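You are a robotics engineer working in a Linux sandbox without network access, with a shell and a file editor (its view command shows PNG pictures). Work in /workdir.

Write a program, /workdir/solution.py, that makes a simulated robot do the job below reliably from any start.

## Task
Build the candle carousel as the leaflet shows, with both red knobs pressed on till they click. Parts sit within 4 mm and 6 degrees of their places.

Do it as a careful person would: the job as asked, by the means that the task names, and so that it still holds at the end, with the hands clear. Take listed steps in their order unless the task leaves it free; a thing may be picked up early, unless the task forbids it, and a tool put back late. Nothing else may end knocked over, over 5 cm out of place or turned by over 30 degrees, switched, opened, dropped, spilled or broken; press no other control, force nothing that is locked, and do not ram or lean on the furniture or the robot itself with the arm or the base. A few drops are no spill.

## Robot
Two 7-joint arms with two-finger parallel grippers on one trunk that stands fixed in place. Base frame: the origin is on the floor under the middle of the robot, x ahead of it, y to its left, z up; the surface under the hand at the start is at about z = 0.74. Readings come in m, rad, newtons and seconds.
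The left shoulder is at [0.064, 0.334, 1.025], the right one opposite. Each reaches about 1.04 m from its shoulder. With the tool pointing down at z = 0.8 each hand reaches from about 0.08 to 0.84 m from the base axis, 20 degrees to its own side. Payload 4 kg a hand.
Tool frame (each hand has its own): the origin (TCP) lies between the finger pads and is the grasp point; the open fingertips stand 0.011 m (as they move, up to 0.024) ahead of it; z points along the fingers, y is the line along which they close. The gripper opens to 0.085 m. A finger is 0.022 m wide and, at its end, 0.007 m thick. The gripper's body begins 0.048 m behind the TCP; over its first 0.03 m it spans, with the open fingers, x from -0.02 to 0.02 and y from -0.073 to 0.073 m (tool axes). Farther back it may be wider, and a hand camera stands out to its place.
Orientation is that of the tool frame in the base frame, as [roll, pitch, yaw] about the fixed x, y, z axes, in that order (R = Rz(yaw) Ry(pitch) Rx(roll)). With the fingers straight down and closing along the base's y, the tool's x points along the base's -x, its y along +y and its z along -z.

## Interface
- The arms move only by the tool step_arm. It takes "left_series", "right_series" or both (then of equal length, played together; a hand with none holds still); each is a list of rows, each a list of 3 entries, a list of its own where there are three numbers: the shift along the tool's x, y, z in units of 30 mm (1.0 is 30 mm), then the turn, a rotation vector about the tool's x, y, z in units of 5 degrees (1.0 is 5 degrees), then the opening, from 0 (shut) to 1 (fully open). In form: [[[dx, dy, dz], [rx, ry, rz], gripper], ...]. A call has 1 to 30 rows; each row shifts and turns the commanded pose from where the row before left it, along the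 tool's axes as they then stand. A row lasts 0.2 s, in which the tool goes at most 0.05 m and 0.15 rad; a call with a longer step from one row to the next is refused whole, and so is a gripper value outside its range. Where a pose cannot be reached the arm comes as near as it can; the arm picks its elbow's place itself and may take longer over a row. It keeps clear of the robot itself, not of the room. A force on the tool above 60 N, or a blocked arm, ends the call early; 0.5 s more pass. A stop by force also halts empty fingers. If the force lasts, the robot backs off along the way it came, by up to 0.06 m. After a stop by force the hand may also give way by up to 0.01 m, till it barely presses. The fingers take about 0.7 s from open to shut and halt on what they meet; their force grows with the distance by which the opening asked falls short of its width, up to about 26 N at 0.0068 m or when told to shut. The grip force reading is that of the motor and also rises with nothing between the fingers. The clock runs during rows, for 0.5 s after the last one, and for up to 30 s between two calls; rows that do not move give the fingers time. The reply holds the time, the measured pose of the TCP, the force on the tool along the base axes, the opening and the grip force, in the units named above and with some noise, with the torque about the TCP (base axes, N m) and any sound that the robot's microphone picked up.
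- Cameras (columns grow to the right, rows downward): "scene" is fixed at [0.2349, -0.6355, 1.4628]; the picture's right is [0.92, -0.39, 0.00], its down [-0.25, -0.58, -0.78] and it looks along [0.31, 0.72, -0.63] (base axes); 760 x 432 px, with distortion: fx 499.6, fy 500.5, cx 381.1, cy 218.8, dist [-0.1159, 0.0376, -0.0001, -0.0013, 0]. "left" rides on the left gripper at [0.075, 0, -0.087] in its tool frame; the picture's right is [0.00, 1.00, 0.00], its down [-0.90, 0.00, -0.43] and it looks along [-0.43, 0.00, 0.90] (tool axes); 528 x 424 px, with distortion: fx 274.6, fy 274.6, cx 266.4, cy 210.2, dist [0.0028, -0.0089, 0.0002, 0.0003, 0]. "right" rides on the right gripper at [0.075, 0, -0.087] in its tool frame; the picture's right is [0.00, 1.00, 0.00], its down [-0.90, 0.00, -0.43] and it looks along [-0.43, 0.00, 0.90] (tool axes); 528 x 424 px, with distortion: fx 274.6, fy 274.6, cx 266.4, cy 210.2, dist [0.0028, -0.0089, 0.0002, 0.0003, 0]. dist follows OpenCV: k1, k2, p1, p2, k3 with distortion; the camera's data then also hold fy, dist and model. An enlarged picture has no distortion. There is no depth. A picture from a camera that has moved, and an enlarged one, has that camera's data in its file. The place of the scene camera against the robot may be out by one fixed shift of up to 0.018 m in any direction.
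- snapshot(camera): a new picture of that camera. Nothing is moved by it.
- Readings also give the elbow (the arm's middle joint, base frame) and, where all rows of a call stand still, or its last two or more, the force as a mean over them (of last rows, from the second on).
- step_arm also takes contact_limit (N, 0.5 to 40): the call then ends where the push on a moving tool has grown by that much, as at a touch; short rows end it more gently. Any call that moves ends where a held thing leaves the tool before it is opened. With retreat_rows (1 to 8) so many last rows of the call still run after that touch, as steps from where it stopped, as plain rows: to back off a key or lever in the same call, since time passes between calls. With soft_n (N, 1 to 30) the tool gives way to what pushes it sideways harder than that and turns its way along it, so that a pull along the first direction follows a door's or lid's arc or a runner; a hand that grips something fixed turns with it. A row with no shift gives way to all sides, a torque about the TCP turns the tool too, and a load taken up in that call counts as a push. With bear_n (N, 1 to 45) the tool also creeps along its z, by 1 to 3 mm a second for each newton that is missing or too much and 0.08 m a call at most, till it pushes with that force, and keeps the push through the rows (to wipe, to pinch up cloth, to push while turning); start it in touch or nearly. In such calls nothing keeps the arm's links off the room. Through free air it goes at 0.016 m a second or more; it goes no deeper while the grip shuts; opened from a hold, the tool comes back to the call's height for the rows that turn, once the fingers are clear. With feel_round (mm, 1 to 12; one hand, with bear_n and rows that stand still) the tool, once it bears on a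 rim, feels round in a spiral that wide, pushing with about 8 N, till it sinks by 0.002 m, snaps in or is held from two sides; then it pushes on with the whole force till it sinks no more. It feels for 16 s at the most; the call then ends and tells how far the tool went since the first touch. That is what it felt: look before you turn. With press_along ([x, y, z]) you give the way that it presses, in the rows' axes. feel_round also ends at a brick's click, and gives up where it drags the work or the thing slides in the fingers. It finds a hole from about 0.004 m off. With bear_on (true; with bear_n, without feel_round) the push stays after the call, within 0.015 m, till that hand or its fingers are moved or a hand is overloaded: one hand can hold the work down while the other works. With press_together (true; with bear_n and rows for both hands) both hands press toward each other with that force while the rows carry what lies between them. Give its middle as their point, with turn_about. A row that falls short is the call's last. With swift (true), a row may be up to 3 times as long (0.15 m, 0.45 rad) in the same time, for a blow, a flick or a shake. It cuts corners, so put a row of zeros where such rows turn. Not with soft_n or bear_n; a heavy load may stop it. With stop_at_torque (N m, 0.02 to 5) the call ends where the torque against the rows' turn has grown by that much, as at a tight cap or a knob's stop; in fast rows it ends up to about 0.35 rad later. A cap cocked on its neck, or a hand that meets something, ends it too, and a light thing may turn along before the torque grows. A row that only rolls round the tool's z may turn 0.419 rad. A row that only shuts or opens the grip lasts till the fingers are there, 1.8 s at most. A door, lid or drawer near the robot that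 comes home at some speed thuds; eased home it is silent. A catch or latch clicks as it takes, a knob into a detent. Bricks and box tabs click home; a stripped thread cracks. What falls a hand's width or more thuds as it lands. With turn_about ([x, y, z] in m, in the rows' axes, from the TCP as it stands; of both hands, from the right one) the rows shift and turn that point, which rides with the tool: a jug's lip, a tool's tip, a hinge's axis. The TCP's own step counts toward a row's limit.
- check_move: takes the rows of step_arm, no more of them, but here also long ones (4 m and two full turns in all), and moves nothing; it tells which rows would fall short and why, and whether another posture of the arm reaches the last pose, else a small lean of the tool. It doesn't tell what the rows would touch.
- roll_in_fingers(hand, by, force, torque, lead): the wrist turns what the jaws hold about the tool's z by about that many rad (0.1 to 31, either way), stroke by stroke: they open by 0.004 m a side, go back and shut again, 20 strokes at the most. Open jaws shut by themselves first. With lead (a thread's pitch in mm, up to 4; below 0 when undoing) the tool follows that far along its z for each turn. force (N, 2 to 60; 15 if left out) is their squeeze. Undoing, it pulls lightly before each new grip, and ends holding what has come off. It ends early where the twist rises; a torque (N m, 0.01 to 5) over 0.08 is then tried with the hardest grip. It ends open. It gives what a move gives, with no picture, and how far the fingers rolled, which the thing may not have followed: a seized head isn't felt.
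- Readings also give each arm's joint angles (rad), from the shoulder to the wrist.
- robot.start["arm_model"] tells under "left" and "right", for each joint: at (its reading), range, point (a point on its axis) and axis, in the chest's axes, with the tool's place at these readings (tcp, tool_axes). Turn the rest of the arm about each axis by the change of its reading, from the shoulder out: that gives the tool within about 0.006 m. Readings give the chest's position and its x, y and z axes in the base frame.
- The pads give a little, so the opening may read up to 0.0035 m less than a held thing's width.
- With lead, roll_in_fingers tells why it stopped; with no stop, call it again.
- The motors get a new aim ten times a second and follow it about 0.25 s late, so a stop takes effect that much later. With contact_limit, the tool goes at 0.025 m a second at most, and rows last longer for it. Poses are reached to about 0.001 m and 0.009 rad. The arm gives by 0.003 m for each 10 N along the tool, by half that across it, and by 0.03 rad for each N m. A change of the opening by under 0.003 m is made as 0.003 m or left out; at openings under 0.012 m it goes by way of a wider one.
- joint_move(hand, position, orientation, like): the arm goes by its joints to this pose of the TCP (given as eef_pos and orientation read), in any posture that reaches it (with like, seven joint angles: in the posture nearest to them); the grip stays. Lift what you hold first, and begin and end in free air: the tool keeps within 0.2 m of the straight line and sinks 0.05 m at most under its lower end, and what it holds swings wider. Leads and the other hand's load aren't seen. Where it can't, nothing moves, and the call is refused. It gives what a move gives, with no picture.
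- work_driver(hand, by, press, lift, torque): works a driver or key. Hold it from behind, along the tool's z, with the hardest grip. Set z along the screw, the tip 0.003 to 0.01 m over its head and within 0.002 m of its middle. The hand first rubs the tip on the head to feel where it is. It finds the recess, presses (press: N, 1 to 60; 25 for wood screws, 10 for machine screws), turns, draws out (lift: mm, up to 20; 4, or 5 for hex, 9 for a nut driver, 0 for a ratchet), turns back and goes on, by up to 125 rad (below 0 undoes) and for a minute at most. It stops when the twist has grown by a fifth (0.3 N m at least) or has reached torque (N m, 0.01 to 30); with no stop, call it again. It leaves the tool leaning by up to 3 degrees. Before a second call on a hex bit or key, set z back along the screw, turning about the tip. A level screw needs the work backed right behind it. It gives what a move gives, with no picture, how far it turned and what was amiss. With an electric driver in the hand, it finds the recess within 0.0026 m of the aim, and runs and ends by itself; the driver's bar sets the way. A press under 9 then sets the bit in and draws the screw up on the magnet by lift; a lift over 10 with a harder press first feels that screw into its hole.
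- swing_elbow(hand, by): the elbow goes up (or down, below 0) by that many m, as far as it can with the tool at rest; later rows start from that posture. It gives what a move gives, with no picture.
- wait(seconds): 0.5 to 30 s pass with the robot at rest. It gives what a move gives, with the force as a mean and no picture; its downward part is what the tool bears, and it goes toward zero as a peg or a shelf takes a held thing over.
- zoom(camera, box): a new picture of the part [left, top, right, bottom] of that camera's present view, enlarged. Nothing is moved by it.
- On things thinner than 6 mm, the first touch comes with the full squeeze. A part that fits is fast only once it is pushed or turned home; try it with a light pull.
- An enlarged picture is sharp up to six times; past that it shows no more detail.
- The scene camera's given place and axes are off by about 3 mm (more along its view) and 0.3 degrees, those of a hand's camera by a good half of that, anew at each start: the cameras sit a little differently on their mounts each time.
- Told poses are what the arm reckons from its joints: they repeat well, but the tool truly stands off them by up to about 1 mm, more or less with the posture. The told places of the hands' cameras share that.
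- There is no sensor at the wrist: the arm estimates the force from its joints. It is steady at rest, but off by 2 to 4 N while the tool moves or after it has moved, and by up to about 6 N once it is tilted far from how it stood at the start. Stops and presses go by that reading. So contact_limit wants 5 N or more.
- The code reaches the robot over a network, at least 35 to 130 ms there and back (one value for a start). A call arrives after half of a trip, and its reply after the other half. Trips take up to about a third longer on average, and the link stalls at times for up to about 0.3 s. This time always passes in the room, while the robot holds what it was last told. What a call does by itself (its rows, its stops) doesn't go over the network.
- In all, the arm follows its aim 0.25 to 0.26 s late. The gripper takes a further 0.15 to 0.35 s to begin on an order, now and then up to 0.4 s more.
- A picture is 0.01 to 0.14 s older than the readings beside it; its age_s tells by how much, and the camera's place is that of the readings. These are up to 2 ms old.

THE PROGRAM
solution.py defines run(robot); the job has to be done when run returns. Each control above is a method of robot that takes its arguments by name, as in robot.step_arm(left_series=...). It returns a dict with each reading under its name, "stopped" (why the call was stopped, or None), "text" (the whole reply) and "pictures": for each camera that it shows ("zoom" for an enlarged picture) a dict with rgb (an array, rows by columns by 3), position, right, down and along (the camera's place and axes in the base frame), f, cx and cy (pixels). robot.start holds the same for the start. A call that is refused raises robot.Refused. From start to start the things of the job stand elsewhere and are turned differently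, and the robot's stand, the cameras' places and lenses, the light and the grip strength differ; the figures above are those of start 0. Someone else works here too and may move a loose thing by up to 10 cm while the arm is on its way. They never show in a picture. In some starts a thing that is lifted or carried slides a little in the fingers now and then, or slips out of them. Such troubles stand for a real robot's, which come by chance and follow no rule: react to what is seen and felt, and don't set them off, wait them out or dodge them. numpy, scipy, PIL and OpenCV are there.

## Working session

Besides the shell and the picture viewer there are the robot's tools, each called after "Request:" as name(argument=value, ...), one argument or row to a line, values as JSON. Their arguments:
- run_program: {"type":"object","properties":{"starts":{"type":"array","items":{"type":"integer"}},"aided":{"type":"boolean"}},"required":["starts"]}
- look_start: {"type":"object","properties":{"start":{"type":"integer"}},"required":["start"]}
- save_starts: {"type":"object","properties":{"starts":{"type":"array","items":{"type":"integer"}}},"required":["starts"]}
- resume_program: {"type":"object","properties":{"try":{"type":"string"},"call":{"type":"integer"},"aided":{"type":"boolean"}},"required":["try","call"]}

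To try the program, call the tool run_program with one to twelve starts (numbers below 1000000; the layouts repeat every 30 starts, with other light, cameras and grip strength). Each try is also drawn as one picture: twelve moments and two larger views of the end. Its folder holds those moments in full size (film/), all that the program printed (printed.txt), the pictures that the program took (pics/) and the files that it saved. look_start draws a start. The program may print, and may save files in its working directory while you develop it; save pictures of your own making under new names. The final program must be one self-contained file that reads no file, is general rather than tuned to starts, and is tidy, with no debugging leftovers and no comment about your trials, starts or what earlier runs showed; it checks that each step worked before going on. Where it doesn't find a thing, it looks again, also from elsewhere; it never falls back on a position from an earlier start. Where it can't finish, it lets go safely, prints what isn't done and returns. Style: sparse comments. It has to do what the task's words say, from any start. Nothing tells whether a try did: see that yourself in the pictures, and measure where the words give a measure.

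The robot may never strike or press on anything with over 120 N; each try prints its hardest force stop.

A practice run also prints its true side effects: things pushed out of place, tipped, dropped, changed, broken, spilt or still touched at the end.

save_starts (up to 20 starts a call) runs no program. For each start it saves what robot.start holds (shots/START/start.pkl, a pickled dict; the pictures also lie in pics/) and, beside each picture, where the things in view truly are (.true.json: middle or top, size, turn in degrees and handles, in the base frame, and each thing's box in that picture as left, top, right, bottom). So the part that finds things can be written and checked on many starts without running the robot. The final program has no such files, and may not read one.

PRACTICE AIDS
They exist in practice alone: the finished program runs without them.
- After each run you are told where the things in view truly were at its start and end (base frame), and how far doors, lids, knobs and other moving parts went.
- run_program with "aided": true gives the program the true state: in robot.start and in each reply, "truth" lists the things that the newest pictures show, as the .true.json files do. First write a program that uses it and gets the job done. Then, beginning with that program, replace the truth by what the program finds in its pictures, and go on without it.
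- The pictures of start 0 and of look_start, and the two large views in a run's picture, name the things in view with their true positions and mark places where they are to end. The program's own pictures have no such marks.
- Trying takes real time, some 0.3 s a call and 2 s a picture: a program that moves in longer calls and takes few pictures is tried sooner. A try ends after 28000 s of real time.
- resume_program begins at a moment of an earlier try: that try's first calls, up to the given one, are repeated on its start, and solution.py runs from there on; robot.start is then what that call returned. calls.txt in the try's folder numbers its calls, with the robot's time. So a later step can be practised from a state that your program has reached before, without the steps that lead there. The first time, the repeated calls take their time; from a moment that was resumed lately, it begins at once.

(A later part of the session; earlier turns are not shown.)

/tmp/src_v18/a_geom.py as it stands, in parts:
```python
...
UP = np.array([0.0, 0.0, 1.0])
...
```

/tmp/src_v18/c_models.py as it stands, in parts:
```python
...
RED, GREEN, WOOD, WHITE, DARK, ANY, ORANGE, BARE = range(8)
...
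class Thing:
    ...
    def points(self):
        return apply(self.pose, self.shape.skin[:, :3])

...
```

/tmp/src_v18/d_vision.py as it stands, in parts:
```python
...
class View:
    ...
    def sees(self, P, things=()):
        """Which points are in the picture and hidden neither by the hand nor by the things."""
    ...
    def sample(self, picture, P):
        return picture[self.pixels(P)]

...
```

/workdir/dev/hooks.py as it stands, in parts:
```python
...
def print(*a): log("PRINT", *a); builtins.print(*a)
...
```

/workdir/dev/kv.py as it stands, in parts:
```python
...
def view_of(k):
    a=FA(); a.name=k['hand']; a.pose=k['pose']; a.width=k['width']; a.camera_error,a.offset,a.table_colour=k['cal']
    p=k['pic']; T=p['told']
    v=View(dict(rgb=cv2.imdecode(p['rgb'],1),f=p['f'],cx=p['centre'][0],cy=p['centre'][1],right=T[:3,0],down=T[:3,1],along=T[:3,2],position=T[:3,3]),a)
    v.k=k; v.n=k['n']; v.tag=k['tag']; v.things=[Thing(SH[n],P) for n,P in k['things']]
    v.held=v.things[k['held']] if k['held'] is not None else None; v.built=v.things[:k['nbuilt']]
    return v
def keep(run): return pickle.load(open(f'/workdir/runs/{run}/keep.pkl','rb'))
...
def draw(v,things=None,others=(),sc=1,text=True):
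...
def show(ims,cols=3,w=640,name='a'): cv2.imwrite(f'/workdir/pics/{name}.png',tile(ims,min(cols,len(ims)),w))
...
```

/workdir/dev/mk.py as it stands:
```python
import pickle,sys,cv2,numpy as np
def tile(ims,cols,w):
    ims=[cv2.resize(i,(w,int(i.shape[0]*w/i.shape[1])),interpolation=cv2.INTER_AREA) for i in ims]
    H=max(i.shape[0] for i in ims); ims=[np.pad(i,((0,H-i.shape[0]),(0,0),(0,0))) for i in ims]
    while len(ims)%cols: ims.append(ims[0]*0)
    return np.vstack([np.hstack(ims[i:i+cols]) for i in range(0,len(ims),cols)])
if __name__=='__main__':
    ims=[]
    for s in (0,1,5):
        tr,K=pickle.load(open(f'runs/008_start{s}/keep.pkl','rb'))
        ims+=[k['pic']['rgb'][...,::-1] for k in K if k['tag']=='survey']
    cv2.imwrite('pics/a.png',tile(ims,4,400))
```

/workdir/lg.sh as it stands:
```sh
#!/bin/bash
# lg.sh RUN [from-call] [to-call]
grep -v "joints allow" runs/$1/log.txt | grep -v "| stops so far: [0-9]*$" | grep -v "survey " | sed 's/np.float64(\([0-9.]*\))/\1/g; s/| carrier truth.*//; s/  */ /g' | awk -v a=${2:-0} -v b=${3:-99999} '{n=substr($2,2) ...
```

```bash
cd /workdir; for s in 45 46 47 48 49; do echo == $s; W=190 ./lg.sh 021_start$s | grep -E "DROP|SURVEY|built check|read_spin|RELAY|STRAI" | head -22; done; cd dev; python3 - <<'EOF'
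from kv import *
ims=[]
for s in (45,46,47,48,49):
    K=keep(f'021_start{s}')
    c=[k for k in K if k['tag']=='circle'][-5:]
    for k in (c[0],c[1],c[3]):
        v=view_of(k); ims.append(draw(v,[],sc=1))
show(ims,3,600)
EOF
```

```text
== 45
 0.0 #0 DROPS ['tree', 'pillar', 'fan']
 95.1 #53 SURVEY changed: [] views 18
 199.3 #97 read_spin 0.95 truth d[ 1.4 -0.7 -0.7] tilt 0.0/0 yaw -12/-12
 208.1 #100 STRAIGHTENED left [-0.1 0.8 -0.9 1.2 0.6 1.4 2.2] [-0. 0.2 -0.1 1.5 0. 1.4 -0. ]
 259.0 #129 STRAIGHTENED right [ 1.2 0.8 0.6 1. -0.1 1.1 -0.7] [ 0. 0.2 0. 1.5 -0. 1.4 0. ]
 283.4 #142 read_spin 0.92 truth d[-0. -0.4 -0.6] tilt 0.0/0 yaw 77/77
 303.9 #153 DROP near 43 mm, height 27
 357.8 #187 read_spin 0.89 truth d[ 0.1 -0.2 -1. ] tilt 0.0/0 yaw 77/77
 428.7 #219 built check turntable 0.94 [-0. 0.2 -0. ]
 428.7 #219 built check snowman 0.80 [0.2 0. 0.5]
 428.7 #219 SURVEY changed: [('tree', 'MISSING')] views 61
 495.2 #252 read_spin 0.89 truth d[ 0.1 -0.2 -0.7] tilt 0.0/0 yaw 77/77
 567.1 #282 built check turntable 0.94 [-0.1 0.2 -0. ]
 567.1 #282 built check snowman 0.82 [0.2 0. 0.4]
 567.1 #282 SURVEY changed: [('tree', 'MISSING')] views 90
 634.9 #315 read_spin 0.85 truth d[ 0.2 -0.1 -0.9] tilt 0.0/0 yaw 77/77
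 731.1 #350 built check turntable 0.93 [-0. 0.2 -0. ]
 731.1 #350 built check snowman 0.80 [ 0.2 -0. 0.5]
 731.1 #350 SURVEY changed: [('tree', 'MISSING')] views 119
 803.0 #376 STRAIGHTENED left [ 0.1 0.8 -0.8 1. 0.6 1.6 0.9] [-0. 0.2 -0. 1.5 0. 1.4 0. ]
 825.1 #385 read_spin 0.88 truth d[ 0.1 -0.1 -0.9] tilt 0.0/0 yaw 77/77
 907.0 #417 built check turntable 0.93 [-0.1 0.2 -0. ]
== 46
 0.0 #0 DROPS ['pillar', 'knob']
 88.0 #48 SURVEY changed: [] views 18
 189.4 #90 read_spin 0.96 truth d[ 0.8 -1.1 -0.8] tilt 0.0/0 yaw 2/-178
 291.5 #149 read_spin 0.82 truth d[ 0.3 -1.2 -0.5] tilt 0.0/0 yaw -88/92
 381.8 #206 DROP near 6 mm, height 58
 436.8 #240 read_spin 0.83 truth d[ 0.2 -1. -0.9] tilt 0.0/0 yaw -88/93
 532.1 #272 built check turntable 0.90 [-0. 0.1 -0.1]
 532.1 #272 built check snowman 0.84 [-0.2 0.1 0.5]
 532.1 #272 built check tree 0.77 [0.6 0.2 0.5]
 532.1 #272 built check tealight 0.80 [-0. 0.1 0.3]
 532.1 #272 built check tealight 0.76 [-0.8 0.5 0.1]
 532.1 #272 SURVEY changed: [('pillar', 'MISSING')] views 73
 586.5 #304 read_spin 0.80 truth d[ 0.3 -1.1 -0.8] tilt 0.0/0 yaw -88/93
 689.4 #336 built check turntable 0.91 [-0. 0.1 -0.1]
 689.4 #336 built check snowman 0.83 [-0.1 0.1 0.4]
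 689.4 #336 built check tree 0.77 [0.6 0.1 0.6]
 689.4 #336 built check tealight 0.80 [0. 0.1 0.2]
 689.4 #336 built check tealight 0.84 [-0.7 0.4 -0.2]
 689.4 #336 SURVEY changed: [('pillar', 'MISSING')] views 102
 771.8 #368 read_spin 0.82 truth d[ 0.2 -1. -0.7] tilt 0.0/0 yaw -88/93
 875.1 #401 built check turntable 0.90 [-0. 0.1 -0.1]
 875.1 #401 built check snowman 0.84 [-0.2 0.1 0.5]
== 47
 0.0 #0 DROPS ['snowman', 'tealight', 'bridge']
 89.9 #49 SURVEY changed: [] views 18
 180.3 #88 DROP near 107 mm, height 25
 228.9 #118 read_spin 0.96 truth d[-0.3 1.5 -1.2] tilt 0.0/0 yaw 63/-117
 228.9 #118 built check turntable 0.96 [ 0.2 -0.1 0.1]
 228.9 #118 SURVEY changed: [('snowman', '[459.6 115.2 753.4] 94'), ('tree', '[440.6 148. 740. ] 0')] views 38
 297.6 #144 RELAY tree True
 337.5 #169 RELAY snowman True
 349.1 #173 STRAIGHTENED left [0.7 1. 0.9 1.7 0.1 0.9 1.3] [ 0. 0.2 0. 1.5 -0. 1.4 0. ]
 389.4 #190 read_spin 0.95 truth d[-0.3 1.5 -1.2] tilt 0.0/0 yaw -12/168
 499.5 #250 read_spin 0.84 truth d[-0.7 1.6 -0.6] tilt 0.0/0 yaw -87/92
 523.2 #261 DROP near 1 mm, height 28
 574.9 #293 read_spin 0.83 truth d[-0.3 1.5 -1.1] tilt 0.0/0 yaw -88/92
 574.9 #293 built check turntable 0.93 [0.2 0.2 0. ]
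 574.9 #293 built check snowman 0.83 [ 0.1 -0. 0.6]
 574.9 #293 built check tree 0.75 [0.7 0.1 0.7]
 574.9 #293 SURVEY changed: [('tealight', '[576.7 16.5 760.4] 0')] views 75
 612.4 #302 DROP near 39 mm, height 26
 667.0 #337 read_spin 0.81 truth d[-0.4 1.7 -0.9] tilt 0.0/0 yaw -88/92
 711.6 #354 built check turntable 0.94 [0.2 0.3 0. ]
 711.6 #354 built check snowman 0.82 [0.1 0. 0.5]
 711.6 #354 built check tree 0.74 [0.7 0.1 0.7]
== 48
 0.0 #0 DROPS ['snowman', 'tealight', 'bridge']
 108.1 #50 SURVEY changed: [] views 18
 220.9 #94 read_spin 0.95 truth d[ 0. 0.9 -0.8] tilt 0.0/0 yaw -58/122
 241.7 #105 DROP near 59 mm, height 25
 297.6 #140 read_spin 0.93 truth d[-0.1 1.1 -1. ] tilt 0.0/0 yaw 123/122
 297.6 #140 built check turntable 0.93 [ 0.1 -0. 0.1]
 297.6 #140 SURVEY changed: [('snowman', '[613.1 -61.5 774.5] 95')] views 39
 380.3 #176 read_spin 0.94 truth d[-0. 1.1 -0.9] tilt 0.0/0 yaw -57/122
 380.3 #176 built check turntable 0.94 [ 0.1 -0. 0.1]
 380.3 #176 SURVEY changed: [] views 53
 396.9 #179 STRAIGHTENED left [ 0.5 1. 0.7 0.4 -0.6 1.8 -1.1] [0. 0.2 0. 1.5 0. 1.4 0. ]
 452.4 #217 read_spin 0.95 truth d[ 0. 1.1 -1. ] tilt 0.0/0 yaw 123/122
 452.4 #217 built check turntable 0.95 [ 0.1 -0. 0. ]
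 452.4 #217 SURVEY changed: [] views 67
 514.7 #251 read_spin 0.95 truth d[-0.2 1.1 -1. ] tilt 0.0/0 yaw 123/122
 514.7 #251 built check turntable 0.95 [ 0.1 -0. 0. ]
 514.7 #251 SURVEY changed: [] views 81
 578.9 #286 read_spin 0.95 truth d[-0.2 1.2 -0.8] tilt 0.0/0 yaw 123/122
 578.9 #286 built check turntable 0.94 [ 0.1 -0. 0.1]
 578.9 #286 SURVEY changed: [] views 95
 644.0 #323 read_spin 0.95 truth d[-0.1 1.1 -1.3] tilt 0.0/0 yaw 123/122
 644.0 #323 built check turntable 0.95 [ 0.1 -0. 0. ]
== 49
 0.0 #0 DROPS ['snowman', 'tealight', 'bridge']
 113.9 #54 SURVEY changed: [] views 18
 240.3 #107 RELAY snowman True
 289.6 #127 read_spin 0.97 truth d[ 1.9 0.4 -1.2] tilt 0.0/0 yaw -115/65
 312.9 #139 DROP near 58 mm, height 27
 363.2 #171 read_spin 0.95 truth d[ 0.8 0.8 -1.2] tilt 0.0/0 yaw -116/64
 363.2 #171 built check turntable 0.96 [-0.1 -0.2 0. ]
 363.2 #171 SURVEY changed: [('snowman', '[539.2 42.8 769.7] 82')] views 45
 448.6 #208 read_spin 0.96 truth d[ 0.7 0.7 -1.1] tilt 0.0/0 yaw -116/64
 448.6 #208 built check turntable 0.97 [-0.1 -0.2 0. ]
 448.6 #208 SURVEY changed: [] views 59
 513.2 #244 read_spin 0.95 truth d[ 0.8 0.8 -0.9] tilt 0.0/0 yaw -116/64
 513.2 #244 built check turntable 0.95 [-0.1 -0.2 -0. ]
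 513.2 #244 SURVEY changed: [] views 73
 578.0 #280 read_spin 0.96 truth d[ 0.8 0.9 -1.1] tilt 0.0/0 yaw 64/64
 578.0 #280 built check turntable 0.96 [-0.1 -0.2 0. ]
 578.0 #280 SURVEY changed: [] views 87
 642.7 #316 read_spin 0.96 truth d[ 0.7 0.9 -1. ] tilt 0.0/0 yaw -116/64
 642.7 #316 built check turntable 0.96 [-0.1 -0.2 -0. ]
 642.7 #316 SURVEY changed: [] views 101
 658.9 #319 STRAIGHTENED left [ 0.5 1. 0.6 0.6 -0.6 1.8 -1.1] [ 0. 0.2 0. 1.5 -0. 1.4 0. ]
 713.2 #353 read_spin 0.95 truth d[ 0.8 0.8 -1. ] tilt 0.0/0 yaw 64/64
```

View /workdir/pics/a.png

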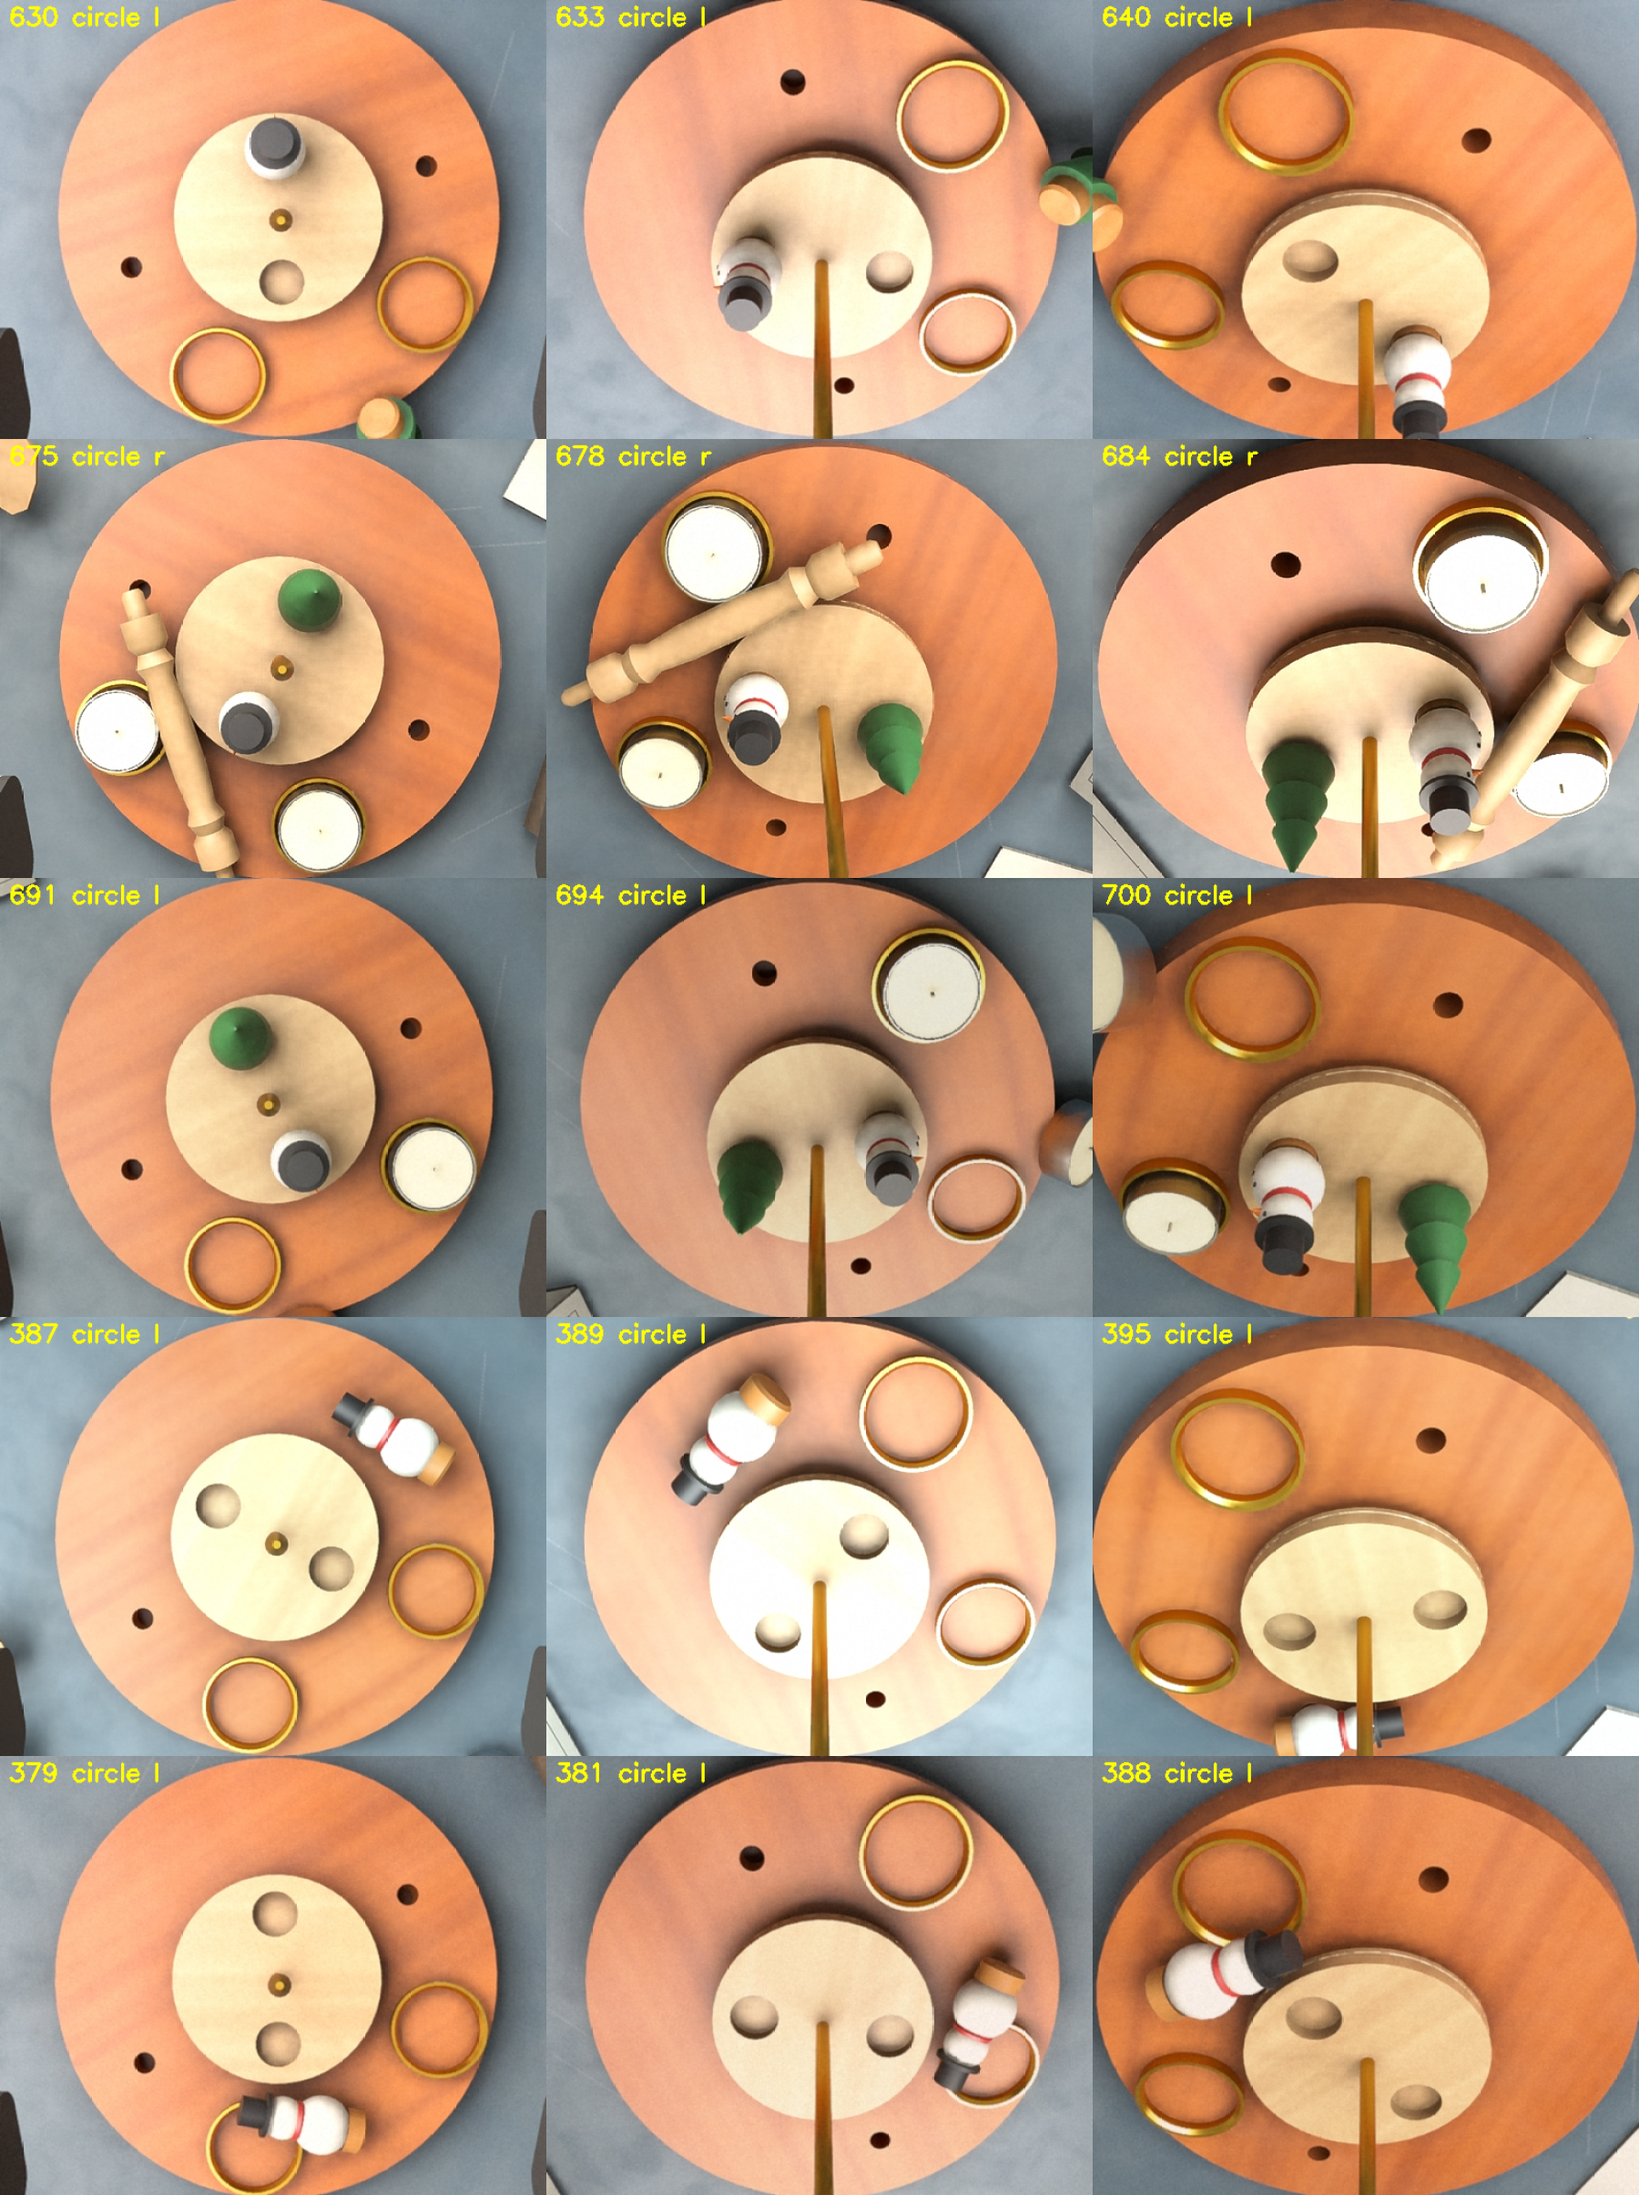

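```bash
cd /workdir; for p in "013_start1 226 235" "013_start3 588 596" "015_start33 277 285" "017_start34 57 66" "017_start34 311 320"; do echo == $p; W=150 ./lg.sh $p | grep -E "jaws|left the tool|measure|plan" | tail -4; done; cd dev; python3 - <<'EOF'
from kv import *
import glob,os
for run in sorted(glob.glob('/workdir/runs/01[357]_*'))[::2]+sorted(glob.glob('/workdir/runs/021_*')):
    run=os.path.basename(run)
    try: K=keep(run)
    except Exception as e: continue
    c=[k for k in K if k['tag']=='look_down' and k['nbuilt']==2][:1]+[k for k in K if k['tag']=='circle' and k['nbuilt']>=2][:5]+[k for k in K if k['tag']=='confirm' and k['nbuilt']==2][:1]
    out=[]
    for k in c:
        v=view_of(k); base,tt=v.built[:2]
        r=[]
        for t in (base,tt):
            P=t.points[(t.shape.skin[:,5]>0.9)&(t.shape.skin[:,6]==WOOD)]; P=P[v.sees(P+0.0005*UP,v.things)]
            if len(P)<20: break
            L=v.sample(v.logs,P); r.append('%.2f/%.2f/%.2f'%tuple(np.percentile(L[:,0],[5,50,95])))
        out.append(' '.join(r))
    print(run,' | '.join(out))
EOF
```

```text
== 013_start1 226 235
 414.4 #230 jaws 0.0 -> 18.9 dF [0.1 0. 0.2]
 420.7 #234 reply step_arm stopped in row 7 (right hand): the held thing left the tool; the commanded | 
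== 013_start3 588 596
 963.7 #589 jaws 0.0 -> 17.3 dF [-1.4 0.9 0.4]
 972.2 #594 ! measure the carousel is not where it was [0.89, 0.92, 0.0]
 974.0 #595 reply step_arm stopped in row 6 (left hand): the held thing left the tool; the commanded p | 
== 015_start33 277 285
 531.7 #283 jaws 0.0 -> 22.0 grip 31.1 dF [-0.5 -0.2 -0.3]
 533.2 #284 reply step_arm stopped in row 4 (left hand): the held thing left the tool; the commanded p | 
== 017_start34 57 66
 138.6 #62 jaws 0.0 -> 6.1 grip 31.5 dF [0. 0. 0.]
 143.4 #65 reply step_arm stopped in row 7 (left hand): the held thing left the tool; the commanded p | 
== 017_start34 311 320
 564.4 #316 jaws 0.0 -> 18.4 grip 33.3 dF [ 0. -0.2 0.1]
 569.0 #319 reply step_arm stopped in row 6 (right hand): the held thing left the tool; the commanded | 
013_start0 0.27/0.36/0.41 0.02/0.07/0.14
013_start10 0.23/0.40/0.46 0.10/0.14/0.19
013_start14 0.33/0.38/0.41 0.06/0.11/0.15
013_start3 0.21/0.36/0.40 -0.00/0.00/0.14
013_start6 0.31/0.37/0.41 0.05/0.08/0.13
013_start8 0.28/0.38/0.43 0.05/0.09/0.15
015_start30 0.32/0.40/0.46 0.05/0.11/0.19
015_start32 0.31/0.44/0.52 0.02/0.06/0.23
015_start36 0.38/0.42/0.49 0.14/0.17/0.21
015_start43 0.30/0.38/0.44 0.05/0.10/0.17
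017_start34 0.31/0.41/0.44 0.04/0.09/0.17
017_start37 0.31/0.35/0.43 0.06/0.10/0.15
017_start40 0.32/0.42/0.48 0.04/0.09/0.20
021_start45 0.27/0.42/0.48 0.05/0.13/0.19 | 0.17/0.31/0.40 0.01/0.07/0.17 | 0.19/0.32/0.42 0.03/0.09/0.20 | 0.41/0.49/0.54 0.11/0.16/0.22 | 0.40/0.49/0.53 0.11/0.16/0.21 | 0.32/0.41/0.46 0.04/0.10/0.19
021_start46 0.21/0.43/0.51 0.12/0.19/0.21 | 0.21/0.50/0.55 0.16/0.20/0.22 | 0.20/0.46/0.53 0.13/0.19/0.21 | 0.16/0.31/0.43 0.01/0.13/0.20 | 0.22/0.38/0.48 0.06/0.18/0.21 | 0.23/0.41/0.48 0.04/0.10/0.20
021_start47 0.33/0.44/0.49 0.10/0.14/0.19 | 0.26/0.33/0.40 0.06/0.10/0.15 | 0.27/0.35/0.46 0.06/0.10/0.19 | 0.47/0.51/0.55 0.14/0.17/0.21 | 0.44/0.49/0.54 0.13/0.17/0.21 | 0.35/0.43/0.46 0.10/0.13/0.18
021_start48 0.10/0.30/0.41 -0.00/0.00/0.13 | 0.00/0.13/0.32 -0.00/0.00/0.09 | 0.07/0.26/0.41 -0.00/0.00/0.13 | 0.16/0.43/0.48 0.03/0.06/0.15 | 0.13/0.40/0.46 -0.00/0.02/0.14 | 0.28/0.40/0.45 0.06/0.11/0.20
021_start49 0.23/0.43/0.50 0.08/0.13/0.21 | 0.21/0.33/0.41 0.06/0.09/0.17 | 0.22/0.39/0.50 0.07/0.11/0.20 | 0.24/0.52/0.57 0.15/0.17/0.23 | 0.37/0.50/0.55 0.14/0.17/0.23 | 0.38/0.46/0.49 0.12/0.16/0.21
```

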